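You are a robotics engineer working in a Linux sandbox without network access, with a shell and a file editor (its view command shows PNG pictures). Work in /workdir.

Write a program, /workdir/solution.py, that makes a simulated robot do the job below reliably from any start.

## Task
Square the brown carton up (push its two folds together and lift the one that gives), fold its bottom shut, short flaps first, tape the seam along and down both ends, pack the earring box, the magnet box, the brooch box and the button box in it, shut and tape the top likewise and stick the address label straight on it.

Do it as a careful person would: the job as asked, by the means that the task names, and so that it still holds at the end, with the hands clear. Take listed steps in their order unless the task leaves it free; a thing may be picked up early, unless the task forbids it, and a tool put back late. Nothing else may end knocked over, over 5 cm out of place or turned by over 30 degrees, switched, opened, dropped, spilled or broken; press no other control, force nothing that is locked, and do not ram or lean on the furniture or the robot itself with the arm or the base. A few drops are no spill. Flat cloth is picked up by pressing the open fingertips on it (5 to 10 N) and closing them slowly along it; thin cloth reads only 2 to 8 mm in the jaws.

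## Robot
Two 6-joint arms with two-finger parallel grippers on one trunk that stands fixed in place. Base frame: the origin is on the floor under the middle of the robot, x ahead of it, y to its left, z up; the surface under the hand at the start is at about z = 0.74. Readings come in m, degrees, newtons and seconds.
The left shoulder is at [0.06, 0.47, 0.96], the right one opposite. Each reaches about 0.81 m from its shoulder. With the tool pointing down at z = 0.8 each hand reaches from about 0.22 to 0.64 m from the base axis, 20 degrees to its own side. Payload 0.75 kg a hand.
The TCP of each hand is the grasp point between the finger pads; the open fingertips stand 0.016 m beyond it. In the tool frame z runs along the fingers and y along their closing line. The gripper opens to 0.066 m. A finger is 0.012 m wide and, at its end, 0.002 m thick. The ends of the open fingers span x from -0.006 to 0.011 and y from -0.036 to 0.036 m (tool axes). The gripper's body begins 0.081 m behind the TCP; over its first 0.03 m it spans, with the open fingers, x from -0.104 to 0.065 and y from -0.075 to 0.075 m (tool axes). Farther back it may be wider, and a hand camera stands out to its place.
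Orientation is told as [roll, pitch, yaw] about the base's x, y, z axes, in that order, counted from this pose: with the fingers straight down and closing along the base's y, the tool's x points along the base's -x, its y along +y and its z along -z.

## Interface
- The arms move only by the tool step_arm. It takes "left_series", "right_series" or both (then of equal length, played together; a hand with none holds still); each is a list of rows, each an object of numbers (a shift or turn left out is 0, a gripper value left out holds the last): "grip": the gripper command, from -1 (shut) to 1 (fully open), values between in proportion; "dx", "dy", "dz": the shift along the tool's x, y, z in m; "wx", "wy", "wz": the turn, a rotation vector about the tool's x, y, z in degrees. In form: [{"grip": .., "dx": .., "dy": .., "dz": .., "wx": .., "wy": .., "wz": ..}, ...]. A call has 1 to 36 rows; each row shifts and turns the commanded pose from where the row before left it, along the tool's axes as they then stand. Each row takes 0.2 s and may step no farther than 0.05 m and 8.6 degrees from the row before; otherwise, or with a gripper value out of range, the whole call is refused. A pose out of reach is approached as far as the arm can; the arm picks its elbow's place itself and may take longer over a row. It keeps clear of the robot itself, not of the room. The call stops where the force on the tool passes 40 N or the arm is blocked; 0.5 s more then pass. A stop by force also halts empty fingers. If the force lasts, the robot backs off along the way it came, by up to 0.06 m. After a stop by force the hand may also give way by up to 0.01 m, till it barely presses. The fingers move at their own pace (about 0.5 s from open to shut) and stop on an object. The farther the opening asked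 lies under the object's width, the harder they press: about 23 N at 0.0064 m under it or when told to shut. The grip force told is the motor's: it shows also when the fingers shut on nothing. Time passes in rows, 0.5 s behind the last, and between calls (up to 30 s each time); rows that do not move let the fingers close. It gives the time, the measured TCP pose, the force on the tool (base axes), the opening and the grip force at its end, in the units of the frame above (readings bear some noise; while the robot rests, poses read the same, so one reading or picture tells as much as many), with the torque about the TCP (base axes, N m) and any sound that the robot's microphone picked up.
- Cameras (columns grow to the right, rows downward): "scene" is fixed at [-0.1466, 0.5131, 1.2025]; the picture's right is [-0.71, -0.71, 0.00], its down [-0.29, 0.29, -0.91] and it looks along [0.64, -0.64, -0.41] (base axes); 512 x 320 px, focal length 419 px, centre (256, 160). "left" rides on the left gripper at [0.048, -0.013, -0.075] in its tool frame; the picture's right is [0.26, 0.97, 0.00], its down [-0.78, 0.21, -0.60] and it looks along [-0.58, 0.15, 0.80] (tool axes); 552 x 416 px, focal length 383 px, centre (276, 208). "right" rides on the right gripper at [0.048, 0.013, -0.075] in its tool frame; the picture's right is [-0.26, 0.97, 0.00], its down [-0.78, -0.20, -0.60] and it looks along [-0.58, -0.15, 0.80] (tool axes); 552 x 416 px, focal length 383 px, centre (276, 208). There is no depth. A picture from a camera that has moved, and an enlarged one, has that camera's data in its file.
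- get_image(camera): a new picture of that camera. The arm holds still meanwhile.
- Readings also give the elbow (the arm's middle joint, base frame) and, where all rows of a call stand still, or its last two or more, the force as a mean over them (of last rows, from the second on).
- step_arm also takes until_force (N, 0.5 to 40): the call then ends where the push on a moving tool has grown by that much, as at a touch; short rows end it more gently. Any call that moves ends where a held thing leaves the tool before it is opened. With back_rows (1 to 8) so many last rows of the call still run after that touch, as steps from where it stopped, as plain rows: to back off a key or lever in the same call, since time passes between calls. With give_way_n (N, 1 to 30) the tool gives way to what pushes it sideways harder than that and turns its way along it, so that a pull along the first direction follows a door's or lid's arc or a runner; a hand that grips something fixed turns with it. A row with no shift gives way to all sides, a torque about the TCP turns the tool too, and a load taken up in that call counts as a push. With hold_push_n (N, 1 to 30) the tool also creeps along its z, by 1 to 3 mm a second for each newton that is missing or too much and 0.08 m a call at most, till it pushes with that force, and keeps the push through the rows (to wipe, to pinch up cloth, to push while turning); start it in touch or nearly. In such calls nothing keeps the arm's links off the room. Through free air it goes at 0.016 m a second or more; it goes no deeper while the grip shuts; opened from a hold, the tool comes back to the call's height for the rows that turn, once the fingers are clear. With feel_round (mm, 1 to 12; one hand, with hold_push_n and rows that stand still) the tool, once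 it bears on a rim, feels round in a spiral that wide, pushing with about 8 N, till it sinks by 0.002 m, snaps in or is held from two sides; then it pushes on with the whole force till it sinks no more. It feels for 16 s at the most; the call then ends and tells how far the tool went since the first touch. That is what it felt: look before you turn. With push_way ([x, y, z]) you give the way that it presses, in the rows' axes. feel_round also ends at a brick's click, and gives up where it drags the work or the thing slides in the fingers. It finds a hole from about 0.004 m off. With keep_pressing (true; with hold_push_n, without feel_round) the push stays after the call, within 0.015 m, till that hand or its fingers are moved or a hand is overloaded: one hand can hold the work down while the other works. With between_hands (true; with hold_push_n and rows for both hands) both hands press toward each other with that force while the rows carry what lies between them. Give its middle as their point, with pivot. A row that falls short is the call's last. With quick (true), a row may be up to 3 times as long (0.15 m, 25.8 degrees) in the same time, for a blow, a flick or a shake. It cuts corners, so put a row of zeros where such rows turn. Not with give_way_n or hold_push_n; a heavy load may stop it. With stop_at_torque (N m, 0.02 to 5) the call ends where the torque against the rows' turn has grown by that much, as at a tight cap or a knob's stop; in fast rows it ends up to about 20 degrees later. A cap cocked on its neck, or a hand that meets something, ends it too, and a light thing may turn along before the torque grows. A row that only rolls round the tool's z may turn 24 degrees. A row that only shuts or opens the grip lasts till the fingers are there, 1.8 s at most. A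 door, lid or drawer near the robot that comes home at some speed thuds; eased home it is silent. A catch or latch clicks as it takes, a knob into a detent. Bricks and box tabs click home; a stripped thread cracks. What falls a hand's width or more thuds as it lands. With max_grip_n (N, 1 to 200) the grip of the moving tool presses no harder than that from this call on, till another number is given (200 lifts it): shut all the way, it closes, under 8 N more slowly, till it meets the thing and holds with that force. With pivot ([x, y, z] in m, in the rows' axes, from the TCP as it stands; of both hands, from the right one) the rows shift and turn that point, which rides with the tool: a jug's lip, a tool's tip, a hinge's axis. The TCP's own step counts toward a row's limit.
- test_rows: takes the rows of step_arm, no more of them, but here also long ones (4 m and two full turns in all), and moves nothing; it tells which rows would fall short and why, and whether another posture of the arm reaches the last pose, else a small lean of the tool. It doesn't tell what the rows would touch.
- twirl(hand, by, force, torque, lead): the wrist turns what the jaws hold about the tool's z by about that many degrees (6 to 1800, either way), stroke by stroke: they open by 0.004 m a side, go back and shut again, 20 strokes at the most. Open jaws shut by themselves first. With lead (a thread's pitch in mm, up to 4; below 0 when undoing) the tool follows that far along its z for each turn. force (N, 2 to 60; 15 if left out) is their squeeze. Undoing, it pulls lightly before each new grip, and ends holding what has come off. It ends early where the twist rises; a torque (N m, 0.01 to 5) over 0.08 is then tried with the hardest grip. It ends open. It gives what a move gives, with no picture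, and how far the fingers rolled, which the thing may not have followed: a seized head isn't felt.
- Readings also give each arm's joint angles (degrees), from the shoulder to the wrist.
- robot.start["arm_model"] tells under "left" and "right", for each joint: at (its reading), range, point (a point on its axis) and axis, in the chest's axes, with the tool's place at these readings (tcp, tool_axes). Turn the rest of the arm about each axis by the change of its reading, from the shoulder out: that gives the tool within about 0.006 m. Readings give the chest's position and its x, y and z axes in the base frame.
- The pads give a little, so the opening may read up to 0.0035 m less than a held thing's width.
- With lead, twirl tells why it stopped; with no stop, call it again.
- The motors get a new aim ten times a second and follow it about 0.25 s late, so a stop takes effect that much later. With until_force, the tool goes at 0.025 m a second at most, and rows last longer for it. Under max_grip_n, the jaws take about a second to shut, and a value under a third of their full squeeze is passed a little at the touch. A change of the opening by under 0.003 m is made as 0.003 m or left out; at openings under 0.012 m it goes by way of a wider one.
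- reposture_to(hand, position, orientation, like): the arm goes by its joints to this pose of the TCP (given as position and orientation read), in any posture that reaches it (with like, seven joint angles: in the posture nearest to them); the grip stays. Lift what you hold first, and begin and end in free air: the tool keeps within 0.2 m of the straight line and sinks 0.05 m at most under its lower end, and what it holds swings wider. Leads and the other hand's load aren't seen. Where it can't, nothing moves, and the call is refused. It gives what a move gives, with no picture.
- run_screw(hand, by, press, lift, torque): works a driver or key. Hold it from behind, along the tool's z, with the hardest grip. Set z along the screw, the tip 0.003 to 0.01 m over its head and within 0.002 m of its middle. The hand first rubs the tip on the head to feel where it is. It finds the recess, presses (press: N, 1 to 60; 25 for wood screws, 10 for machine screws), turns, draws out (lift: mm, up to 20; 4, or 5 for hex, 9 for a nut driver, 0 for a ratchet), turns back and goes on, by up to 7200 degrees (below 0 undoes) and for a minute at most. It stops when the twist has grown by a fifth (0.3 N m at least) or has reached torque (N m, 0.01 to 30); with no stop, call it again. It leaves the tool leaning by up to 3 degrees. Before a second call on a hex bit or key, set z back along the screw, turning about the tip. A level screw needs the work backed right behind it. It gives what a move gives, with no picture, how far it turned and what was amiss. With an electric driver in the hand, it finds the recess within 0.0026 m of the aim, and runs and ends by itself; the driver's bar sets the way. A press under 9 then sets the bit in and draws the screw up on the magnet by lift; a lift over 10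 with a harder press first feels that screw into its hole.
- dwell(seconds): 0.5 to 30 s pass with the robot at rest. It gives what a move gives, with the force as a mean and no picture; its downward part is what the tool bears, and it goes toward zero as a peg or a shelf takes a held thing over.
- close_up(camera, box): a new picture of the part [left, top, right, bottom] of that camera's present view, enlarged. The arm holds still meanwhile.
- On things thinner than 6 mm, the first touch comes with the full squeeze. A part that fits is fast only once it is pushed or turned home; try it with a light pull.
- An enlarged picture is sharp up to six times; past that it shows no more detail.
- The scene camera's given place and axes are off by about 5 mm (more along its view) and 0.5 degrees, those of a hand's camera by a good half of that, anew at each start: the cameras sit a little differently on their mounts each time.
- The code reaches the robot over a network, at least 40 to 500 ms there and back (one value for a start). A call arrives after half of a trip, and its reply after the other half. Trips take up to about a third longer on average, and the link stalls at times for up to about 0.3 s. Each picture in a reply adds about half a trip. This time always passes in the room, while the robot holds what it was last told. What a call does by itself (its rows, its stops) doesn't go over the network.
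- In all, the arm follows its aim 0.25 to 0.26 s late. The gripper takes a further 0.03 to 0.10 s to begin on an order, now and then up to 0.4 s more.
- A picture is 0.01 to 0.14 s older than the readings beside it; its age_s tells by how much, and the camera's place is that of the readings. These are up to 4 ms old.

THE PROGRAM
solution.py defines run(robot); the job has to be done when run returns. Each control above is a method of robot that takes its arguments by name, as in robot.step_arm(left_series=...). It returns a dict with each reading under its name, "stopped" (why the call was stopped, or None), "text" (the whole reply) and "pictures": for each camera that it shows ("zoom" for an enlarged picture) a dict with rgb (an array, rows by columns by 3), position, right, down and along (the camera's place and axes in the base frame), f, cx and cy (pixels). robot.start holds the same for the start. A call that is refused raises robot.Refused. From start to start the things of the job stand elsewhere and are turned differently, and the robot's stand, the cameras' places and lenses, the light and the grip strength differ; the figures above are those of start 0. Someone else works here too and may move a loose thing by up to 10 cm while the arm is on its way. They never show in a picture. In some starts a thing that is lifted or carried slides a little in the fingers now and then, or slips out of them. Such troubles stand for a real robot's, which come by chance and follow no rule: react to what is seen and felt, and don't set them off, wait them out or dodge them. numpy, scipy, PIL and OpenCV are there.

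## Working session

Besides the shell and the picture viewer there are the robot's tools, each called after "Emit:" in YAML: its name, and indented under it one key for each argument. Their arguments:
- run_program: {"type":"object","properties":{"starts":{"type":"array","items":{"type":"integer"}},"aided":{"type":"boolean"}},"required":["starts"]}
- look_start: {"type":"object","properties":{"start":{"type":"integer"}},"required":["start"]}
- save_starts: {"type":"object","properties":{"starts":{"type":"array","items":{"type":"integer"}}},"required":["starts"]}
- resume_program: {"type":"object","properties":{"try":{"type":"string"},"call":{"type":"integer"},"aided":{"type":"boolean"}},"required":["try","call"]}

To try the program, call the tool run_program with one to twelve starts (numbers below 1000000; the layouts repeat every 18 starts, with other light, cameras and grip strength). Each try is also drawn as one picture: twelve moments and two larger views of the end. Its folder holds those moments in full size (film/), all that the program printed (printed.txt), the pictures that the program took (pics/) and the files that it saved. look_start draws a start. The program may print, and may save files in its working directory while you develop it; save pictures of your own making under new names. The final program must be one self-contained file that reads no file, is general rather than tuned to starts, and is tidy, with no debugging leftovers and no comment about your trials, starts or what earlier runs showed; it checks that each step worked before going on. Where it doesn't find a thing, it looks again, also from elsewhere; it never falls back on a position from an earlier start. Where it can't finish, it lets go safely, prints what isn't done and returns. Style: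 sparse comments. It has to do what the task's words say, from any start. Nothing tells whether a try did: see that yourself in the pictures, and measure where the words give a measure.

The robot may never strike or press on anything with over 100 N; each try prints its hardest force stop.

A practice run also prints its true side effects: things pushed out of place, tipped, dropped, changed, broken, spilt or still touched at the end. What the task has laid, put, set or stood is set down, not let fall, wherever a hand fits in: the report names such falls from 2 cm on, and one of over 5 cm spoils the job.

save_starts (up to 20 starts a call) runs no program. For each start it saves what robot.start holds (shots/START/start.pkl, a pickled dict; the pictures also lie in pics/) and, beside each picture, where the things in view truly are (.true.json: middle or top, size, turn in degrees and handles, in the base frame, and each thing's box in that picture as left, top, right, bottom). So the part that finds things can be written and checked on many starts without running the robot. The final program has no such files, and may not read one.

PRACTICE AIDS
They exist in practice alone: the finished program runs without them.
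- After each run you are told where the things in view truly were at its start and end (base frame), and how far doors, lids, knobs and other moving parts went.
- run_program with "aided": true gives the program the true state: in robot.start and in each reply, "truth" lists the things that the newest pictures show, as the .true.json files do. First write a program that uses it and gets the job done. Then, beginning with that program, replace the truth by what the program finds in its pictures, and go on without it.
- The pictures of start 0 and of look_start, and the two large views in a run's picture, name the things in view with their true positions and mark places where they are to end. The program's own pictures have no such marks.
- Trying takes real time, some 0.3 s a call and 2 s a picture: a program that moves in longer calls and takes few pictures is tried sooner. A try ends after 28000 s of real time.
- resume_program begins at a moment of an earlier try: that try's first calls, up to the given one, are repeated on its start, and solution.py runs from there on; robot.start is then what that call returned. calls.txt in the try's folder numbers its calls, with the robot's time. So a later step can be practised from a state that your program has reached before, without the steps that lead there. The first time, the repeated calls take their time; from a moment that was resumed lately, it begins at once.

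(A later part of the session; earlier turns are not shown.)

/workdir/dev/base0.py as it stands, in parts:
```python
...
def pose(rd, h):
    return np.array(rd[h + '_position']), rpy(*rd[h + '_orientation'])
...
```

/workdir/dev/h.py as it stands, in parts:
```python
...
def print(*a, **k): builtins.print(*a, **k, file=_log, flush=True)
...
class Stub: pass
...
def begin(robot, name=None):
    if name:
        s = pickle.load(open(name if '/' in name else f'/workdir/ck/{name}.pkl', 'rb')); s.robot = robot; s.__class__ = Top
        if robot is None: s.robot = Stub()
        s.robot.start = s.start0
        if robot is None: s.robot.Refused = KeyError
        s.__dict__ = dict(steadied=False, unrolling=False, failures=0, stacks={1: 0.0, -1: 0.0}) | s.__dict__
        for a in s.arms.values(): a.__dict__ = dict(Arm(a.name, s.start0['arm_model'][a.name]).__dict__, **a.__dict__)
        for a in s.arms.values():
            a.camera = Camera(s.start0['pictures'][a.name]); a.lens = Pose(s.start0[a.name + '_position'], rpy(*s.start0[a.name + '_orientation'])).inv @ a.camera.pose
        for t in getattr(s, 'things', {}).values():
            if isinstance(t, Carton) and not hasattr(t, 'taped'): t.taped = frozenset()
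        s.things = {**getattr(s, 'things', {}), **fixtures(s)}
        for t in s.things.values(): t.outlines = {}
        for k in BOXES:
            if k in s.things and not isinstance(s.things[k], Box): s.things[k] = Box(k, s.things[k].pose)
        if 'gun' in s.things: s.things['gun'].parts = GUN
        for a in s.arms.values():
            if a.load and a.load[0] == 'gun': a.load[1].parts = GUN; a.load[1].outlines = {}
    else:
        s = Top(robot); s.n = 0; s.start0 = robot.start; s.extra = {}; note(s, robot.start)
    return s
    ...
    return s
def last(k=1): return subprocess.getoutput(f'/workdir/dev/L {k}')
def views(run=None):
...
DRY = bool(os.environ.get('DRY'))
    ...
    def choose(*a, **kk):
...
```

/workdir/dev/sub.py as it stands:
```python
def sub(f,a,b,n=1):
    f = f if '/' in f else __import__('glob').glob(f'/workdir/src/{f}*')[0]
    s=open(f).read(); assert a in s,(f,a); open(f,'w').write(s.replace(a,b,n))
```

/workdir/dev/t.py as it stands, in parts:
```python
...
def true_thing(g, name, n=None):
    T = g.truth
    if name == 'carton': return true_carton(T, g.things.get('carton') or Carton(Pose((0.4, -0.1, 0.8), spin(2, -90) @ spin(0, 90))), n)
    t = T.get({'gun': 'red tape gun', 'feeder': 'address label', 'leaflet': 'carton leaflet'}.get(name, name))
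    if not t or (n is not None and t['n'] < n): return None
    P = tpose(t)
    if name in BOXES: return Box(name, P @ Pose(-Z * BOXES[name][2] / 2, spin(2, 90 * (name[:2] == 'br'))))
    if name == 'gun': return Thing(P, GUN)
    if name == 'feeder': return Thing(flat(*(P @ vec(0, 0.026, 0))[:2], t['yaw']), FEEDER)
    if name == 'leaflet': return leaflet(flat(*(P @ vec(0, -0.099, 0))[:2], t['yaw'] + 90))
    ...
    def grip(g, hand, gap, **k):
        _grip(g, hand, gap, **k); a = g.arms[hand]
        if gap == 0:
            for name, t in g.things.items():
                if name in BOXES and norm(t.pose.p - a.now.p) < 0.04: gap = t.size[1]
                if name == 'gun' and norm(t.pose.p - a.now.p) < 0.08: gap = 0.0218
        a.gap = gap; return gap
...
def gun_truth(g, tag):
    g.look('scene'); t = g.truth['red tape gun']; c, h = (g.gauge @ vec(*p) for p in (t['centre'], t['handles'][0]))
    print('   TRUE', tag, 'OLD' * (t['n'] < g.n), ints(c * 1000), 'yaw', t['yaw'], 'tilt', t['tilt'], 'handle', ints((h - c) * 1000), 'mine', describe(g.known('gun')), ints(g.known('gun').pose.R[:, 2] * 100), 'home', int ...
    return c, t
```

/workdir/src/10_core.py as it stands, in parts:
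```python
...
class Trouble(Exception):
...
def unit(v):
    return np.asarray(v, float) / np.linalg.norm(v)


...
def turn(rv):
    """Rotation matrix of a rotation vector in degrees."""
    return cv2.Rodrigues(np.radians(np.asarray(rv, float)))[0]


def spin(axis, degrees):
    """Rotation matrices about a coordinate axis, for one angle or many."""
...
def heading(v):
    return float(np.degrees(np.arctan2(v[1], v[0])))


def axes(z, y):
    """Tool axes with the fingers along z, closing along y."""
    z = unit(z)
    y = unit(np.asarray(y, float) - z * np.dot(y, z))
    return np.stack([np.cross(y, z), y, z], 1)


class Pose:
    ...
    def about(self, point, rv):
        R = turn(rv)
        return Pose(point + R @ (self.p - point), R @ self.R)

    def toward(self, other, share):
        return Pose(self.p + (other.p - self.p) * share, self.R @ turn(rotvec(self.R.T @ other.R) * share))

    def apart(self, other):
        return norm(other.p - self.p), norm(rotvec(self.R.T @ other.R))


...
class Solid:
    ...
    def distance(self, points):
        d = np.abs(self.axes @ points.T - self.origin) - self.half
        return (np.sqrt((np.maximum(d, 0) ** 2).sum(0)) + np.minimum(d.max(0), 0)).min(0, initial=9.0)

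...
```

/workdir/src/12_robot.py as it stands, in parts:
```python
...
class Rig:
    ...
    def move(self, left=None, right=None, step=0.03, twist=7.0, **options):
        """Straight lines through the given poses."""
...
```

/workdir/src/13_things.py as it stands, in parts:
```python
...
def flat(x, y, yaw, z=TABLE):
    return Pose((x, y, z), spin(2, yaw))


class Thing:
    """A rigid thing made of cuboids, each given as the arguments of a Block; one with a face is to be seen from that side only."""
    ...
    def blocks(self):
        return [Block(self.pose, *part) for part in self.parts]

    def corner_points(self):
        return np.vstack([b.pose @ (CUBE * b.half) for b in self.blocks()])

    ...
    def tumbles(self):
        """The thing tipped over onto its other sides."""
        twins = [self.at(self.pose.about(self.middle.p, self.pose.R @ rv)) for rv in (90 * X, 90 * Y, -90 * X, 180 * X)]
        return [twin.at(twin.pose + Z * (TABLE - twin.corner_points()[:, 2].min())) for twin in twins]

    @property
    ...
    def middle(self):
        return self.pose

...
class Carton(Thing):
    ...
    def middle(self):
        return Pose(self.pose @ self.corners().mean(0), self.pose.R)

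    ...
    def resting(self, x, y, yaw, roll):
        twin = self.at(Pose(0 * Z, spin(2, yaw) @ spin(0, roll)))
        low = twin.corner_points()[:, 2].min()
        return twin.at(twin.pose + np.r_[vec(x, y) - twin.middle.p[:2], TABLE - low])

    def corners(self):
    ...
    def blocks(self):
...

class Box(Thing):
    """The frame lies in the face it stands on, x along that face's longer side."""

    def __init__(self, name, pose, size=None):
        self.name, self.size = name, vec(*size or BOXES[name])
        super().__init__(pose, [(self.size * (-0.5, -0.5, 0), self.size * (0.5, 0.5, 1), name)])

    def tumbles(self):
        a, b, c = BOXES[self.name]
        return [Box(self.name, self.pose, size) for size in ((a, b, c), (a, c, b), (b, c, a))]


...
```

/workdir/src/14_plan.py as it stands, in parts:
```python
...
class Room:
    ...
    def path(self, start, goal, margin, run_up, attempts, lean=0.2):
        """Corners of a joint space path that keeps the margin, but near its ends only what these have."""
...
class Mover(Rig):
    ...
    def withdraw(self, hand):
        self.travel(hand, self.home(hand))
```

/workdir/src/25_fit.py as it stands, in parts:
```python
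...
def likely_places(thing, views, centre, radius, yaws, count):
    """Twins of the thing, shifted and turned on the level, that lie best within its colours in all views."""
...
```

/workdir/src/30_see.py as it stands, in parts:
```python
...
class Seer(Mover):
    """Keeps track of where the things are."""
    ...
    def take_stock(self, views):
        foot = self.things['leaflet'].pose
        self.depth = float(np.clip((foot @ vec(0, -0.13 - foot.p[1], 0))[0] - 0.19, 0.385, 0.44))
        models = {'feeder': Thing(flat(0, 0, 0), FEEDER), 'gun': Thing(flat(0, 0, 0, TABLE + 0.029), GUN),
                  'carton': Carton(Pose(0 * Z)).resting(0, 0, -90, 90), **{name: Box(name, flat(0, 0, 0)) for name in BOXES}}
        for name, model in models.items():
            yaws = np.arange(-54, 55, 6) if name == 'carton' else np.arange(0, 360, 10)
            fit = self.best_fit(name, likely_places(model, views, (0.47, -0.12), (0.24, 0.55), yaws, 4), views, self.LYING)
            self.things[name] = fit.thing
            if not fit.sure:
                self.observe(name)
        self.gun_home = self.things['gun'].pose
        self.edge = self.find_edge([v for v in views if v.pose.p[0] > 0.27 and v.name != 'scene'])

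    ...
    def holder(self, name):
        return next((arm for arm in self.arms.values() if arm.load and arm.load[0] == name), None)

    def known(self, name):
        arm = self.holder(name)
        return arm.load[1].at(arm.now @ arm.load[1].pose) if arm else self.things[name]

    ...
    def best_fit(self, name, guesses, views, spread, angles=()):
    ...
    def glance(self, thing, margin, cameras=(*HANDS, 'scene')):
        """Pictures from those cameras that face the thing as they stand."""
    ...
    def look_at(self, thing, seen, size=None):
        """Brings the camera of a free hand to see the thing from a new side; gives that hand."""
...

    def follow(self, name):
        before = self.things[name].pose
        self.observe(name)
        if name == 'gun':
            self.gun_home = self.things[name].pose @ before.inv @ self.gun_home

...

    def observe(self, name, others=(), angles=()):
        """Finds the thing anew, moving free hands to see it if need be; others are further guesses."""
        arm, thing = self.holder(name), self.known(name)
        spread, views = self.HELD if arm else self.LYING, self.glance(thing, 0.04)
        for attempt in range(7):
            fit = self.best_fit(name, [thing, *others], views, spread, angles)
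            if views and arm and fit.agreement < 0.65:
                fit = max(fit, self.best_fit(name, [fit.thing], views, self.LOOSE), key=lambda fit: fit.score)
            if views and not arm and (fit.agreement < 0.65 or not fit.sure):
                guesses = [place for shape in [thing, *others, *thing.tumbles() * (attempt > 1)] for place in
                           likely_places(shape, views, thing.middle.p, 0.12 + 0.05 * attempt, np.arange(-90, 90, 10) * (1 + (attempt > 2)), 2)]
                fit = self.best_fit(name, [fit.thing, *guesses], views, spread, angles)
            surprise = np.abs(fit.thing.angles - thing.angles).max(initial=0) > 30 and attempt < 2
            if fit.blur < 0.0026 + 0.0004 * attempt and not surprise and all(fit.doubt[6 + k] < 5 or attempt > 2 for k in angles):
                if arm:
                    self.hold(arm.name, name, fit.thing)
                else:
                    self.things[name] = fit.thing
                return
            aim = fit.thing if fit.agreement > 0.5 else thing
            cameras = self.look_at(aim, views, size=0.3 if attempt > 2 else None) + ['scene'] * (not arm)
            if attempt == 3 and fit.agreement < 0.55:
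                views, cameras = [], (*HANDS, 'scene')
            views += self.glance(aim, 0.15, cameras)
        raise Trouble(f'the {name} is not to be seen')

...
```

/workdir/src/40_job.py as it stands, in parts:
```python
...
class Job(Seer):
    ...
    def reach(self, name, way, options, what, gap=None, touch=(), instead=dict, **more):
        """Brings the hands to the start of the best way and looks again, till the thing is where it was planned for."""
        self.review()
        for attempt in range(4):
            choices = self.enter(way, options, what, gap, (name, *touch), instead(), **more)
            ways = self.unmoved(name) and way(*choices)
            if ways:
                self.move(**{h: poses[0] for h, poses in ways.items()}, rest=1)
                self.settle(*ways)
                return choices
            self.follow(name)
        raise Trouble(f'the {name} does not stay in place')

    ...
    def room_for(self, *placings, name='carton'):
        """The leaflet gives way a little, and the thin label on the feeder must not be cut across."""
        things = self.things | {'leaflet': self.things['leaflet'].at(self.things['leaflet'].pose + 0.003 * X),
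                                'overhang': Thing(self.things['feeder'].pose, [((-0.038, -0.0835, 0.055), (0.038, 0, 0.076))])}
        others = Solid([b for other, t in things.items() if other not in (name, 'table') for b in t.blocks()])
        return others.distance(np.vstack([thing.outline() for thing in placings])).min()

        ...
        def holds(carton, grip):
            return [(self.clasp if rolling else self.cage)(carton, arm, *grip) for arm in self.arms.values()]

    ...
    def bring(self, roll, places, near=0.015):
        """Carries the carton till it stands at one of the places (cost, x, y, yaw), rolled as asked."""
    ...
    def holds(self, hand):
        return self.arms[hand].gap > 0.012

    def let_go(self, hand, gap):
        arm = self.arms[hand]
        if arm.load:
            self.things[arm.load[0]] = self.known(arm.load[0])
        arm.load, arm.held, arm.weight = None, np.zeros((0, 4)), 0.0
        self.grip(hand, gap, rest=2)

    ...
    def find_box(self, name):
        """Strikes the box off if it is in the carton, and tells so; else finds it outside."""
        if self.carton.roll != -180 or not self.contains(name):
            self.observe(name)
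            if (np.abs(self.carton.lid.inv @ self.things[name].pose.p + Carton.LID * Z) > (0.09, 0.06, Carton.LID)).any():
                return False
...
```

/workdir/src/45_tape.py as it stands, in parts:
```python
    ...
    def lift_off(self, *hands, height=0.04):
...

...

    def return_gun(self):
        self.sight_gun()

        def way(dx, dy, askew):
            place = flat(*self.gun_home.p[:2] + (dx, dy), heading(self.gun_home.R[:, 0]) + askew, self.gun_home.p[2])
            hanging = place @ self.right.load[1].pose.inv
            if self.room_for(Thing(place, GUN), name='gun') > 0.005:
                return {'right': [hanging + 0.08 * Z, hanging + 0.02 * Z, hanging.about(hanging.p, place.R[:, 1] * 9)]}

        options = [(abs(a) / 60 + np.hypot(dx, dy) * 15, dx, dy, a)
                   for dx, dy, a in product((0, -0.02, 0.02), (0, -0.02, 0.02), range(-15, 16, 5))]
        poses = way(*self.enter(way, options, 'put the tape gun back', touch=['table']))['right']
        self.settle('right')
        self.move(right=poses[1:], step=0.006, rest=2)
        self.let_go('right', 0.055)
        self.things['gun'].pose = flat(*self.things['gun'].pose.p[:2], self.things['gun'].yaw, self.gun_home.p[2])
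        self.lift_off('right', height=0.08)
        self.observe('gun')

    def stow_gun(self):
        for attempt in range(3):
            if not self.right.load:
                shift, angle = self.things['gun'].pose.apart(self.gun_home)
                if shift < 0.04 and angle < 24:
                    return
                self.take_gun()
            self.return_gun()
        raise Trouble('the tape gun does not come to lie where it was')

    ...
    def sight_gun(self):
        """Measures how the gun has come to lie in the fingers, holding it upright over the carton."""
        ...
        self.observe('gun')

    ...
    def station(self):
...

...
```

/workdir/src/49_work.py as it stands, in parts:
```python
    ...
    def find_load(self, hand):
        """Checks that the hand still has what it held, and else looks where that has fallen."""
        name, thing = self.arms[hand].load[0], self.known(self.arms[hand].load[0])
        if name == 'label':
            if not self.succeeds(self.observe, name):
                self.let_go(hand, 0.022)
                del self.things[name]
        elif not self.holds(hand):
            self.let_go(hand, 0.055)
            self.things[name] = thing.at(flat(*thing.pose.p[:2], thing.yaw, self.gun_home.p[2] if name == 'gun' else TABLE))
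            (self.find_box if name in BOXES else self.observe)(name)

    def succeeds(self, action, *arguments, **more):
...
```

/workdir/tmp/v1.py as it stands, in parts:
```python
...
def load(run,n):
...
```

```bash
cd /workdir && cat > tmp/e1.py <<'EOF'
import sys; sys.path.insert(0,'/workdir/dev')
from sub import sub
sub('13', '''        twins = [self.at(self.pose.about(self.middle.p, self.pose.R @ rv)) for rv in (90 * X, 90 * Y, -90 * X, 180 * X)]
        return [twin.at(twin.pose + Z * (TABLE - twin.corner_points()[:, 2].min())) for twin in twins]
''', '''        return [self.at(self.pose.about(self.middle.p, self.pose.R @ rv)).on(TABLE) for rv in (90 * X, 90 * Y, -90 * X, 180 * X)]

    def on(self, height):
        return self.at(self.pose + Z * (height - self.corner_points()[:, 2].min()))
''')
sub('13', '''        twin = self.at(Pose(0 * Z, spin(2, yaw) @ spin(0, roll)))
        low = twin.corner_points()[:, 2].min()
        return twin.at(twin.pose + np.r_[vec(x, y) - twin.middle.p[:2], TABLE - low])
''', '''        twin = self.at(Pose(0 * Z, spin(2, yaw) @ spin(0, roll)))
        return twin.at(twin.pose + (vec(x, y, 0) - twin.middle.p)).on(TABLE)
''')
sub('13', '''class Box(Thing):''', '''class Gun(Thing):
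    """The frame has x from the handle to the head, and z up as the gun lies ready."""

    def __init__(self, pose):
        super().__init__(pose, GUN)

    def tumbles(self):
        """Flat, on its back, on either edge, and leaning on something."""
        rests = (0, 0), (180, 5), (-90, 21.5), (90, 6.5), (-55, 12), (-125, 15), (0, 22), (0, -22), (180, 25), (180, -22)
        return [self.at(Pose(self.pose.p, spin(1, -pitch) @ spin(0, roll))).on(TABLE) for roll, pitch in rests]


class Box(Thing):''')
sub('30', "'gun': Thing(flat(0, 0, 0, TABLE + 0.029), GUN),", "'gun': Gun(flat(0, 0, 0)).on(TABLE),")
sub('30', '''        if name == 'gun':
            self.gun_home =''', '''        if name == 'gun' and self.is_home(before):
            self.gun_home =''')
sub('30', '''    def follow(self, name):''', '''    def is_home(self, gun_pose):
        shift, angle = gun_pose.apart(self.gun_home)
        return shift < 0.04 and angle < 24

    def follow(self, name):''')
sub('30', '''    def observe(self, name, others=(), angles=()):
        """Finds the thing anew, moving free hands to see it if need be; others are further guesses."""
        arm, thing = self.holder(name), self.known(name)
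        spread, views = self.HELD if arm else self.LYING, self.glance(thing, 0.04)
        for attempt in range(7):
''', '''    def find_gun(self):
        """A gun that has fallen may lie well off, on any side, and on the carton too."""
        gun, views = self.things['gun'], []
        for attempt in range(6):
            centre = gun.pose.toward(self.gun_home, (0.3, 0.6, 0)[attempt % 3]).p
            area = Thing(flat(*centre[:2], 0), [((-0.22, -0.22, 0), (0.22, 0.22, 0.05))])
            views += self.glance(area, 0.1, self.look_at(area, views) + ['scene'] * (attempt % 3 == 0))
            shapes = gun.tumbles() + [shape.on(self.things['carton'].lid.p[2]) for shape in gun.tumbles()[:3]]
            guesses = [place for shape in shapes for place in likely_places(shape, views, centre, 0.3, np.arange(0, 360, 10), 2)]
            fit = self.best_fit('gun', guesses, views, self.LOOSE)
            if fit.agreement > 0.5:
                views += self.glance(fit.thing, 0.1, self.look_at(fit.thing, views))
                fit = self.best_fit('gun', [fit.thing, *guesses], views, self.LOOSE)
                if fit.blur < 0.003 + 0.0005 * attempt:
                    self.things['gun'] = fit.thing
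                    return
        raise Trouble('the tape gun is not to be seen')

    def observe(self, name, others=(), angles=()):
        """Finds the thing anew, moving free hands to see it if need be; others are further guesses."""
        arm, thing = self.holder(name), self.known(name)
        spread, views = self.HELD if arm else self.LYING, self.glance(thing, 0.04)
        for attempt in range(7):
            if name == 'gun' and not arm and attempt == 2:
                return self.find_gun()
''')
sub('49', '''            self.things[name] = thing.at(flat(*thing.pose.p[:2], thing.yaw, self.gun_home.p[2] if name == 'gun' else TABLE))
            (self.find_box if name in BOXES else self.observe)(name)
''', '''            self.things[name] = thing.at(flat(*thing.pose.p[:2], thing.yaw)).on(TABLE)
            self.find_box(name) if name in BOXES else self.find_gun()
''')
sub('45', '''        for attempt in range(4):
            above, on = way(*self.reach('gun',''', '''        for attempt in range(5):
            if self.things['gun'].pose.R[2, 2] < 0.98 or not self.choose(way, options, 0.055, ['table'], {'gun': None}, enough=0):
                self.right_gun()
                continue
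            above, on = way(*self.reach('gun',''')
sub('45', '''    def return_gun(self):
        self.sight_gun()
''', '''    def right_gun(self):
        """Lifts the gun by the end of its handle till it hangs, and lays it down in its place, right side up."""
        arm, end, length = self.right, vec(-0.115, -0.018, 0), 0.268
        hand = arm.hand(0.055)

        @cache
        def grasp(gun, roll, sway, tilt, turned):
            on = gun.pose @ Pose(end, spin(0, sway - roll) @ spin(1, tilt) @ spin(2, turned) @ DOWN)
            on += Z * max(TABLE + 0.003 - (on @ (CUBE * (0.009, 0.029, 0.016)))[:, 2].min(), 0)
            if abs(on.R[2, 1]) < 0.6 and on.R[2, 2] < -0.45 and (Solid(gun.blocks()).distance(on @ hand[:17, :3]) - hand[:17, 3]).min() > 0.005:
                return on

        def way(roll, sway, tilt, turned, pull, high, askew):
            on, place = grasp(self.things['gun'], roll, sway, tilt, turned), self.gun_home @ Pose(0 * Z, spin(2, askew))
            if on is None:
                return None
            up = vec(*(on.p + pull * unit(arm.shoulder - on.p))[:2], TABLE + length + high)
            head, R = place @ (end + length * X - 0.029 * Z), spin(2, turned + 180 * (roll > 0)) @ DOWN
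            arc = [Pose(head + place.R @ spin(1, a) @ X * (0.007 - length) + Z * (0.045 if roll % 180 else 0.034) * (1 - a / 90),
                        place.R @ spin(1, -15 - a / 3.6) @ R) for a in np.linspace(90, 0, 7)]
            # Held by its flat sides it comes down on edge, and is tipped over.
            arc.append(arc[-1].about(head, place.R[:, 0] * 40 * bool(roll % 180)))
            hanging = [Pose(up, axes(on.R[:, 2], on.R[:, 1]) if not on.R[2, 1] else turn(unit(np.cross(on.R[:, 1], Z)) * -np.degrees(np.arcsin(on.R[2, 1]))) @ on.R)]
            hanging += [arc[0].toward(arc[2], share) for share in (1, 0)]
            hanging = [Pose((*pose.p[:2], up[2]), pose.R) for pose in hanging]
            if self.room_for(*(Thing(Pose(a.toward(b, share).p), [((-0.04, -0.04, -length), (0.04, 0.04, 0))])
                               for a, b in zip(hanging, hanging[1:]) for share in (0, 0.33, 0.66, 1)), name='gun') > 0:
                return {'right': [on + 0.08 * Z, on, on.toward(hanging[0], 0.1) + 0.03 * Z, *hanging, *arc, arc[-1] + 0.08 * Z]}

        options = [(abs(sway) / 120 + abs(tilt) / 400 + pull / 2 + high / 2 + abs(askew) / 200, roll, sway, tilt, turned, pull, high, askew)
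                   for roll, sway, tilt, turned, pull, high, askew in
                   product((0, 90, 180, -90), (0, 15, -15, 28, -28), (0, 25, -25, 50, -50), (0, 180), (0, 0.1, 0.18), (0.04, 0.14), (0, 20, -20))]
        poses = way(*self.reach('gun', way, options, 'take the fallen gun', 0.055, ['table'], lambda: {'gun': None}))['right']
        self.move(right=poses[1], step=0.01, rest=1)
        self.grip('right', 0, rest=4, max_grip_n=200)
        arm.weight, arm.centre_of_mass = 4.5, 0 * Z
        for leg in (poses[2:6], poses[6:-1]):
            if self.holds('right'):
                self.things['gun'] = self.things['gun'].at(self.gun_home)
                with suppress(Trouble):
                    self.move(right=leg, step=0.012, twist=4, rest=2)
        self.let_go('right', 0.055)
        self.lift_off('right', height=0.08)
        self.find_gun()

    def return_gun(self):
        with suppress(Trouble):
            self.sight_gun()
''')
sub('45', '''                shift, angle = self.things['gun'].pose.apart(self.gun_home)
                if shift < 0.04 and angle < 24:
                    return
''', '''                if self.is_home(self.things['gun'].pose):
                    return
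''')
sub('/workdir/dev/h.py', "        if 'gun' in s.things: s.things['gun'].parts = GUN", "        if 'gun' in s.things: s.things['gun'].parts = GUN; s.things['gun'].__class__ = Gun")
sub('/workdir/dev/h.py', "a.load[1].outlines = {}", "a.load[1].outlines = {}; a.load[1].__class__ = Gun")
sub('/workdir/dev/t.py', "return Thing(P, GUN)", "return Gun(P)")
EOF
python3 tmp/e1.py
cat > tmp/fg4.py <<'EOF'
import os, sys; os.environ['DRY']='1'; sys.path.insert(0,'/workdir/dev')
from t import *
import io, contextlib
from multiprocessing import Pool
Job.find_gun = lambda g: None
def one(k):
    rng = np.random.default_rng(k); out = io.StringIO(); t0 = time.time()
    with contextlib.redirect_stdout(out):
        g = begin(None, f'dry_shut_{k % 18}'); 
        g.bring(0, g.station()); g.withdraw('left'); g.withdraw('right')
        gun = g.things['gun']
        for _ in range(999):
            j = rng.choice([0, 1, 2, 2, 3]); yaw = rng.choice([rng.uniform(40, 200), rng.uniform(0, 360)]); x, y = rng.uniform(0.4, 0.68), rng.uniform(-0.56, -0.25)
            sh = gun.tumbles()[j]; sh = sh.at(Pose((x, y, sh.pose.p[2]), spin(2, yaw) @ sh.pose.R))
            if g.room_for(sh, name='gun') > 0: break
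        g.things['gun'] = sh
        try: g.right_gun(); end = 'ok'
        except Trouble as e: end = str(e)
    L = out.getvalue().split('\n')
    return f'{k} shape {j} {x:.2f} {y:.2f} {yaw:.0f} {end} {time.time() - t0:.0f}s ' + ''.join(l[l.index('gun:') + 4:] for l in L if 'fallen gun:' in l) + ''.join('\n      ' + l[:230] for l in [l for l in L if 'WHY' in l][:int(os.environ.get('W', 1))])
with Pool(2) as p:
    for r in p.imap(one, range(*map(int, sys.argv[1:3]))): builtins.print(r, flush=True)
EOF
python3 tmp/fg4.py 0 16
```

```text
0 shape 3 0.40 -0.31 15 ok 4s  [90, -15, 0, 0, 0, 0.04, 20] {r: (15, 17)} 3s
1 shape 2 0.67 -0.46 52 ok 2s  [-90, 0, 0, 0, 0.1, 0.04, 20] {r: (14, 31)} 1s
2 shape 1 0.59 -0.43 156 no way to take the fallen gun 9s 
        WHY take the fallen gun (0.07, 180, 0, 0, 0, 0.1, 0.04, 0) right m -85 [ -36   17  133   31   22 -254] q5 22 (-22, 'leaflet', 34, '5/56') | m -25 [  -3   51   12 -178 -122   23] q5 22 (-22, 'leaflet', 34, '5/56')
3 shape 3 0.56 -0.53 78 ok 1s  [90, 0, 0, 180, 0, 0.04, 0] {r: (15, 23)} 0s
4 shape 2 0.42 -0.37 351 ok 3s  [-90, 0, 25, 0, 0, 0.04, 0] {r: (30, 28)} 1s
5 shape 2 0.48 -0.54 186 ok 8s  [-90, 0, 25, 0, 0.1, 0.04, -20] {r: (3, 38)} 7s
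6 shape 0 0.59 -0.52 119 ok 7s  [0, 0, 25, 180, 0.1, 0.04, 20] {r: (8, 37)} 6s
7 shape 3 0.46 -0.47 279 ok 16s  [90, 0, 0, 0, 0, 0.04, 20] {r: (30, 14)} 15s
8 shape 0 0.43 -0.41 110 ok 1s  [0, 0, 0, 0, 0, 0.04, 0] {r: (29, 41)} 0s
9 shape 3 0.41 -0.42 331 ok 3s  [90, 0, 0, 0, 0, 0.04, 20] {r: (24, 16)} 2s
10 shape 2 0.44 -0.40 298 ok 14s  [-90, 15, 25, 0, 0.1, 0.04, 0] {r: (36, 4)} 13s
11 shape 0 0.41 -0.51 120 ok 13s  [0, 0, 0, 0, 0, 0.04, -20] {r: (31, 38)} 12s
12 shape 2 0.45 -0.45 191 ok 1s  [-90, 0, 25, 180, 0, 0.04, 0] {r: (24, 23)} 0s
13 shape 3 0.47 -0.54 292 ok 1s  [90, 0, 0, 0, 0, 0.04, 0] {r: (19, 26)} 0s
14 shape 0 0.53 -0.38 258 ok 2s  [0, 0, 25, 0, 0, 0.04, 20] {r: (25, 18)} 1s
15 shape 3 0.41 -0.38 124 ok 1s  [90, 0, 0, 180, 0, 0.04, 20] {r: (21, 24)} 0s
```

```bash
cd /workdir && cat > tmp/e2.py <<'EOF'
import sys; sys.path.insert(0,'/workdir/dev')
from sub import sub
s = open('/workdir/src/45_tape.py').read()
a, b = s.index("        def way(roll, sway, tilt, turned, pull"), s.index("        poses = way(*self.reach('gun', way, options, 'take the fallen")
s = s[:a] + '''        @cache
        def laying(place, on_edge, turned):
            """Round the head, which stands on the table; a gun held by its flat sides comes down on edge and is tipped over."""
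            head = place @ (end + length * X - 0.029 * Z)
            arc = [Pose(head + place.R @ spin(1, a) @ X * (0.007 - length) + Z * (0.034 + 0.011 * on_edge) * (1 - a / 90),
                        place.R @ spin(1, -15 - a / 3.6) @ spin(2, turned) @ DOWN) for a in np.linspace(90, 0, 7)]
            return arc + [arc[-1].about(head, place.R[:, 0] * 40 * on_edge)] if self.room_for(Gun(place), name='gun') > 0.005 else None

        def way(roll, sway, tilt, turned, pull, high, place):
            on, arc = grasp(self.things['gun'], roll, sway, tilt, turned), laying(place, roll % 180 > 0, turned + 180 * (roll > 0))
            if on and arc:
                out, yaw = unit((on.p - arm.shoulder) * (1, 1, 0)), heading(on.R[:, 1]) - 90 - turned
                up = Pose(on.p - pull * out, spin(2, yaw) @ spin(1, -30 * out @ spin(2, yaw)[:, 0]) @ spin(2, turned) @ DOWN)
                hanging = [pose + Z * (TABLE + length + high - pose.p[2]) for pose in (up, arc[2], arc[0])]
                if self.room_for(*(Thing(Pose(p), [((-0.04, -0.04, -length), (0.04, 0.04, 0))])
                                   for a, b in zip(hanging, hanging[1:]) for p in np.linspace(a.p, b.p, 4)), name='gun') > 0:
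                    return {'right': [on + 0.08 * Z, on, on + 0.03 * Z, *hanging, *arc, arc[-1] + 0.08 * Z]}

        places = {askew: self.gun_home @ Pose(0 * Z, spin(2, askew)) for askew in (0, 20, -20, 60, -50)}
        options = [(abs(sway) / 120 + abs(tilt) / 400 + pull / 2 + high / 2 + abs(askew) / 150, roll, sway, tilt, turned, pull, high, places[askew])
                   for roll, sway, tilt, turned, pull, high, askew in
                   product((0, 90, 180, -90), (0, 15, -15, 28, -28), (0, 25, -25, 50, -50), (0, 180), (0, 0.1, 0.18), (0.04, 0.14), places)]
''' + s[b:]
open('/workdir/src/45_tape.py', 'w').write(s)
sub('45', "'take the fallen gun', 0.055, ['table'], lambda: {'gun': None}))", "'take the fallen gun', 0.055, ['table'], lambda: {'gun': None}, enough=0.5))")
EOF
python3 tmp/e2.py; sed -i "s/end = 'ok'/end = 'ok'/; s/for l in L if 'fallen gun:' in l)/for l in L if 'fallen gun:' in l).replace('<m.Pose object at', '')/" tmp/fg4.py; python3 tmp/fg4.py 0 40 | sed 's/, *0x[0-9a-f]*>//; s/<m.Pose object at 0x[0-9a-f]*>//' | awk '/no way|WHY/ || NR%4==0'
```

```text
2 shape 1 0.59 -0.43 156 no way to take the fallen gun 7s 
        WHY take the fallen gun (0.07, 180, 0, 0, 0, 0.1, 0.04, ) right m -85 [ -36   17  133   31   22 -254] q5 22 (-23, 'leaflet', 34, '5/57') | m -21 [   3   16   75 -194  -64   30] q5 22 (-23, 'leafl
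6 shape 0 0.59 -0.52 119 ok 2s  [0, 0, 25, 0, 0.1, 0.04] {r: (8, 38)} 1s
10 shape 2 0.44 -0.40 298 ok 17s  [-90, 15, 25, 0, 0.1, 0.04] {r: (36, 4)} 16s
14 shape 0 0.53 -0.38 258 ok 2s  [0, 0, 25, 0, 0, 0.04] {r: (25, 18)} 1s
18 shape 2 0.53 -0.52 208 ok 1s  [-90, 0, 25, 0, 0, 0.04] {r: (10, 22)} 0s
21 shape 1 0.42 -0.36 256 no way to take the fallen gun 19s 
        WHY take the fallen gun (0.07, 180, 0, 0, 0, 0.1, 0.04, ) right m 19 [-12  29  60  16  53 156] q5 22 (-25, 'carton', 11, '3/63') | m -33 [-22  21 125 201 -22 -49] q5 22 (-25, 'carton', 11, '3/63'
25 shape 2 0.50 -0.56 40 ok 3s  [-90, 0, 0, 180, 0, 0.04] {r: (30, 20)} 2s
29 shape 3 0.47 -0.52 121 ok 4s  [90, 0, 0, 180, 0, 0.04] {r: (20, 33)} 3s
33 shape 3 0.47 -0.38 131 ok 1s  [90, 0, 0, 180, 0, 0.04] {r: (22, 31)} 0s
37 shape 0 0.60 -0.46 25 ok 2s  [0, 0, 0, 0, 0, 0.04] {r: (32, 40)} 1s
```

```bash
cd /workdir && cat >> dev/t.py <<'EOF'
_fg = Seer.find_gun
def find_gun(g):
    n = g.n; t0 = time.process_time()
    try: _fg(g)
    finally:
        F = LAST['fit']; print(f'   find_gun #{n}-{g.n} a{F.agreement:.2f}/{len(F.hits)} blur {F.blur * 1000:.1f} {time.process_time() - t0:.0f}s')
        if g.truth: gun_truth(g, 'found')
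if not DRY: Seer.find_gun = find_gun
EOF
dev/go "" "g.explore(); rng = np.random.default_rng(int(tag_of())); t0 = time.time()
for k in range(4):
    for j in range(2):
        if g.succeeds(g.take_gun): break
        g.recover()
    else: break
    print('== TAKEN', k, g.n)
    if k == 3 or time.time() - t0 > 1100: g.succeeds(g.stow_gun); break
    let_fall(g, rng); mark(g, f'fell{k}_{tag_of()}'); g.succeeds(g.find_load, 'right')"
```

```text
(no output)
```

Emit:
run_program:
  starts: [45,46,47,48,49,50,51,52,53,54,55]
  aided: true

```text
start 45: the program ran to its end; ended at 172 s after 68 calls; force stops 0; side effects: none; picture: runs/088_start45/film.png
truly, at the start (base frame, m): brown carton middle [0.357, -0.239, 0.742], turned -67.0 degrees; earring box middle [0.388, -0.003, 0.753], turned 129.0 degrees; brown carton inside top [0.318, -0.255, 0.818], turned -67.0 degrees; magnet box middle [0.467, 0.093, 0.755], turned 174.0 degrees; brooch box middle [0.432, 0.183, 0.752], turned -158.0 degrees; button box middle [0.331, 0.109, 0.754], turned 22.0 degrees; address label middle [0.587, 0.109, 0.815], turned -109.0 degrees; brown carton back wall middle [0.415, -0.377, 0.751], turned to 178.0 degrees (shut 90.0, open 0.0); brown carton back top flap middle [0.495, -0.344, 0.751], turned to 0.0 degrees (shut 90.0, open 0.0); brown carton right wall middle [0.427, -0.405, 0.744], turned to 2.0 degrees (shut 90.0, open 0.0); brown carton right top flap middle [0.503, -0.373, 0.744], turned to -0.0 degrees (shut 90.0, open 0.0); brown carton back bottom flap middle [0.335, -0.41, 0.751], turned to 0.0 degrees (shut 90.0, open 0.0); brown carton right bottom flap middle [0.351, -0.437, 0.744], turned to -0.0 degrees (shut 90.0, open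 0.0); brown carton front top flap middle [0.437, -0.205, 0.742], turned to 0.0 degrees (shut 90.0, open 0.0); brown carton left wall middle [0.346, -0.211, 0.748], turned to 2.0 degrees (shut 90.0, open 0.0); brown carton left top flap middle [0.422, -0.179, 0.748], turned to 0.0 degrees (shut 90.0, open 0.0)
truly, at the end (base frame, m): earring box middle [0.388, -0.003, 0.753], turned 129.0 degrees; brown carton inside top [0.316, -0.252, 0.818], turned -68.0 degrees; magnet box middle [0.467, 0.093, 0.755], turned 174.0 degrees; brooch box middle [0.432, 0.183, 0.752], turned -158.0 degrees; button box middle [0.331, 0.109, 0.754], turned 22.0 degrees; address label middle [0.587, 0.109, 0.815], turned -109.0 degrees; brown carton back bottom flap middle [0.331, -0.408, 0.751], turned to -0.3 degrees (shut 90.0, open 0.0); brown carton right bottom flap middle [0.345, -0.434, 0.745], turned to 0.3 degrees (shut 90.0, open 0.0); brown carton front bottom flap middle [0.275, -0.268, 0.742], turned to 0.4 degrees (shut 90.0, open 0.0); brown carton back wall middle [0.411, -0.376, 0.751], turned to 178.0 degrees (shut 90.0, open 0.0); brown carton left bottom flap middle [0.268, -0.239, 0.748], turned to -0.1 degrees (shut 90.0, open 0.0); brown carton right wall middle [0.422, -0.404, 0.744], turned to 2.0 degrees (shut 90.0, open 0.0); brown carton left wall middle [0.344, -0.209, 0.748], turned to 2.0 degrees (shut 90.0, open 0.0); brown carton back top flap middle [0.491, -0.344, 0.751], turned to 0.4 degrees (shut 90.0, open 0.0); brown carton right top flap middle [0.499, -0.373, 0.744], turned to -0.0 degrees (shut 90.0, open 0.0); brown carton front top flap middle [0.436, -0.205, 0.742], turned to 0.2 degrees (shut 90.0, open 0.0)
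truly, parts that move: brown carton back wall turns from 90 (shut) to 0 (open) degrees: 178 at the start, 178 to 178 on the way, 178 at the end; brown carton back top flap turns from 90 (shut) to 0 (open) degrees: 0 at the start, 0 to 0.4 on the way, 0.4 at the end; brown carton right wall turns from 90 (shut) to 0 (open) degrees: 2 at the start, 2 to 2 on the way, 2 at the end; brown carton right top flap turns from 90 (shut) to 0 (open) degrees: -0 at the start, -0 to -0 on the way, -0 at the end; brown carton back bottom flap turns from 90 (shut) to 0 (open) degrees: 0 at the start, -0.3 to 0 on the way, -0.3 at the end; brown carton right bottom flap turns from 90 (shut) to 0 (open) degrees: -0 at the start, -0 to 0.3 on the way, 0.3 at the end; brown carton front top flap turns from 90 (shut) to 0 (open) degrees: 0 at the start, 0 to 0.2 on the way, 0.2 at the end; brown carton left wall turns from 90 (shut) to 0 (open) degrees: 2 at the start, 2 to 2 on the way, 2 at the end

start 46: the program ran to its end; ended at 658 s after 265 calls; force stops 2, the hardest at 40 N; side effects: none; picture: runs/088_start46/film.png
truly, at the start (base frame, m): brown carton middle [0.399, -0.156, 0.742], turned -89.0 degrees; earring box middle [0.544, 0.218, 0.753], turned -89.0 degrees; brown carton inside top [0.357, -0.157, 0.818], turned -89.0 degrees; magnet box middle [0.528, 0.126, 0.755], turned -165.0 degrees; brooch box middle [0.593, -0.025, 0.752], turned 81.0 degrees; button box middle [0.39, 0.041, 0.754], turned -48.0 degrees; address label middle [0.642, 0.103, 0.815], turned -71.0 degrees; brown carton back wall middle [0.402, -0.306, 0.751], turned to 178.0 degrees (shut 90.0, open 0.0); brown carton left wall middle [0.398, -0.126, 0.748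], turned to 2.0 degrees (shut 90.0, open 0.0); brown carton back top flap middle [0.489, -0.304, 0.751], turned to 0.0 degrees (shut 90.0, open 0.0); brown carton back bottom flap middle [0.316, -0.308, 0.751], turned to 0.0 degrees (shut 90.0, open 0.0); brown carton right wall middle [0.403, -0.336, 0.744], turned to 2.0 degrees (shut 90.0, open 0.0); brown carton front top flap middle [0.485, -0.154, 0.742], turned to 0.0 degrees (shut 90.0, open 0.0); brown carton front bottom flap middle [0.313, -0.158, 0.742], turned to 0.0 degrees (shut 90.0, open 0.0); brown carton left top flap middle [0.481, -0.124, 0.748], turned to 0.0 degrees (shut 90.0, open 0.0); brown carton left bottom flap middle [0.316, -0.128, 0.748], turned to 0.0 degrees (shut 90.0, open 0.0)
truly, at the end (base frame, m): brown carton inside top [0.354, -0.14, 0.819], turned -91.0 degrees; brooch box middle [0.593, -0.025, 0.752], turned 81.0 degrees; button box middle [0.39, 0.041, 0.754], turned -48.0 degrees; address label middle [0.642, 0.103, 0.815], turned -71.0 degrees; red tape gun middle [0.499, -0.532, 0.769], turned 2.0 degrees; brown carton right top flap middle [0.477, -0.321, 0.744], turned to -0.0 degrees (shut 90.0, open 0.0); brown carton right wall middle [0.395, -0.32, 0.744], turned to 2.0 degrees (shut 90.0, open 0.0); brown carton back top flap middle [0.481, -0.291, 0.751], turned to 0.4 degrees (shut 90.0, open 0.0); brown carton back wall middle [0.395, -0.29, 0.751], turned to 178.0 degrees (shut 90.0, open 0.0); brown carton right bottom flap middle [0.312, -0.319, 0.744], turned to -0.0 degrees (shut 90.0, open 0.0); brown carton back bottom flap middle [0.309, -0.289, 0.751], turned to 0.4 degrees (shut 90.0, open 0.0); brown carton left wall middle [0.397, -0.11,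 0.748], turned to 2.0 degrees (shut 90.0, open 0.0); brown carton left bottom flap middle [0.314, -0.109, 0.748], turned to 0.3 degrees (shut 90.0, open 0.0); brown carton left top flap middle [0.479, -0.111, 0.748], turned to 0.4 degrees (shut 90.0, open 0.0); brown carton front bottom flap middle [0.31, -0.139, 0.742], turned to 0.0 degrees (shut 90.0, open 0.0)
truly, parts that move: brown carton back wall turns from 90 (shut) to 0 (open) degrees: 178 at the start, 178 to 178 on the way, 178 at the end; brown carton left wall turns from 90 (shut) to 0 (open) degrees: 2 at the start, 2 to 2 on the way, 2 at the end; brown carton back top flap turns from 90 (shut) to 0 (open) degrees: 0 at the start, 0 to 0.6 on the way, 0.4 at the end; brown carton back bottom flap turns from 90 (shut) to 0 (open) degrees: 0 at the start, 0 to 0.5 on the way, 0.4 at the end; brown carton right wall turns from 90 (shut) to 0 (open) degrees: 2 at the start, 2 to 2 on the way, 2 at the end; brown carton front top flap turns from 90 (shut) to 0 (open) degrees: 0 at the start, 0 to 0.4 on the way, -0 at the end; brown carton front bottom flap turns from 90 (shut) to 0 (open) degrees: 0 at the start, 0 to 0.1 on the way, 0 at the end; brown carton left top flap turns from 90 (shut) to 0 (open) degrees: 0 at the start, 0 to 0.4 on the way, 0.4 at the end

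start 47: the program ran to its end; ended at 586 s after 184 calls; force stops 0; side effects: none; picture: runs/088_start47/film.png
truly, at the start (base frame, m): earring box middle [0.338, 0.158, 0.753], turned -170.0 degrees; brown carton inside top [0.368, -0.058, 0.818], turned -79.0 degrees; magnet box middle [0.457, 0.178, 0.755], turned 155.0 degrees; brooch box middle [0.365, 0.278, 0.752], turned -105.0 degrees; button box middle [0.512, 0.394, 0.754], turned -104.0 degrees; address label middle [0.595, 0.212, 0.815], turned -69.0 degrees; label feeder middle [0.619, 0.222, 0.777], turned -69.0 degrees; brown carton left bottom flap middle [0.322, -0.036, 0.748], turned to 0.0 degrees (shut 90.0, open 0.0); brown carton left wall middle [0.404, -0.021, 0.748], turned to 2.0 degrees (shut 90.0, open 0.0); brown carton front bottom flap middle [0.324, -0.066, 0.742], turned to 0.0 degrees (shut 90.0, open 0.0); brown carton left top flap middle [0.485, -0.005, 0.748], turned to 0.0 degrees (shut 90.0, open 0.0); brown carton front top flap middle [0.494, -0.034, 0.742], turned to 0.0 degrees (shut 90.0, open 0.0); brown carton back bottom flap middle [0.351, -0.213, 0.751], turned to 0.0 degrees (shut 90.0, open 0.0); brown carton back wall middle [0.436, -0.198, 0.751], turned to 178.0 degrees (shut 90.0, open 0.0); brown carton right bottom flap middle [0.361, -0.242, 0.744], turned to -0.0 degrees (shut 90.0, open 0.0); toadstool cap middle [0.51, 0.525, 0.749], turned 90.0 degrees
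truly, at the end (base frame, m): earring box middle [0.338, 0.158, 0.753], turned -170.0 degrees; brown carton inside top [0.368, -0.058, 0.818], turned -79.0 degrees; magnet box middle [0.457, 0.178, 0.755], turned 155.0 degrees; brooch box middle [0.365, 0.278, 0.752], turned -105.0 degrees; button box middle [0.512, 0.394, 0.754], turned -104.0 degrees; address label middle [0.595, 0.212, 0.815], turned -69.0 degrees; brown carton right bottom flap middle [0.361, -0.242, 0.744], turned to -0.0 degrees (shut 90.0, open 0.0); brown carton back bottom flap middle [0.351, -0.213, 0.751], turned to 0.0 degrees (shut 90.0, open 0.0); toadstool stem middle [0.346, 0.566, 0.768], turned -90.0 degrees; brown carton right wall middle [0.442, -0.227, 0.744], turned to 2.0 degrees (shut 90.0, open 0.0); brown carton back wall middle [0.436, -0.198, 0.751], turned to 178.0 degrees (shut 90.0, open 0.0); toadstool stem middle [0.394, 0.566, 0.768], turned -90.0 degrees; corner log middle [0.346, 0.61, 0.779], turned -90.0 degrees; corner log middle [0.394, 0.61, 0.779], turned -90.0 degrees; brown carton right top flap middle [0.523, -0.212, 0.744], turned to -0.0 degrees (shut 90.0, open 0.0); toadstool cap middle [0.51, 0.525, 0.749], turned 90.0 degrees
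truly, parts that move: brown carton left bottom flap turns from 90 (shut) to 0 (open) degrees: 0 at the start, 0 to 0 on the way, 0 at the end; brown carton left wall turns from 90 (shut) to 0 (open) degrees: 2 at the start, 2 to 2 on the way, 2 at the end; brown carton front bottom flap turns from 90 (shut) to 0 (open) degrees: 0 at the start, 0 to 0 on the way, 0 at the end; brown carton left top flap turns from 90 (shut) to 0 (open) degrees: 0 at the start, 0 to 0 on the way, 0 at the end; brown carton front top flap turns from 90 (shut) to 0 (open) degrees: 0 at the start, 0 to 0 on the way, 0 at the end; brown carton back bottom flap turns from 90 (shut) to 0 (open) degrees: 0 at the start, 0 to 0 on the way, 0 at the end; brown carton back wall turns from 90 (shut) to 0 (open) degrees: 178 at the start, 178 to 178 on the way, 178 at the end; brown carton right bottom flap turns from 90 (shut) to 0 (open) degrees: -0 at the start, -0 to -0 on the way, -0 at the end

start 48: the program ran to its end; ended at 501 s after 190 calls; force stops 0; side effects: none; picture: runs/088_start48/film.png
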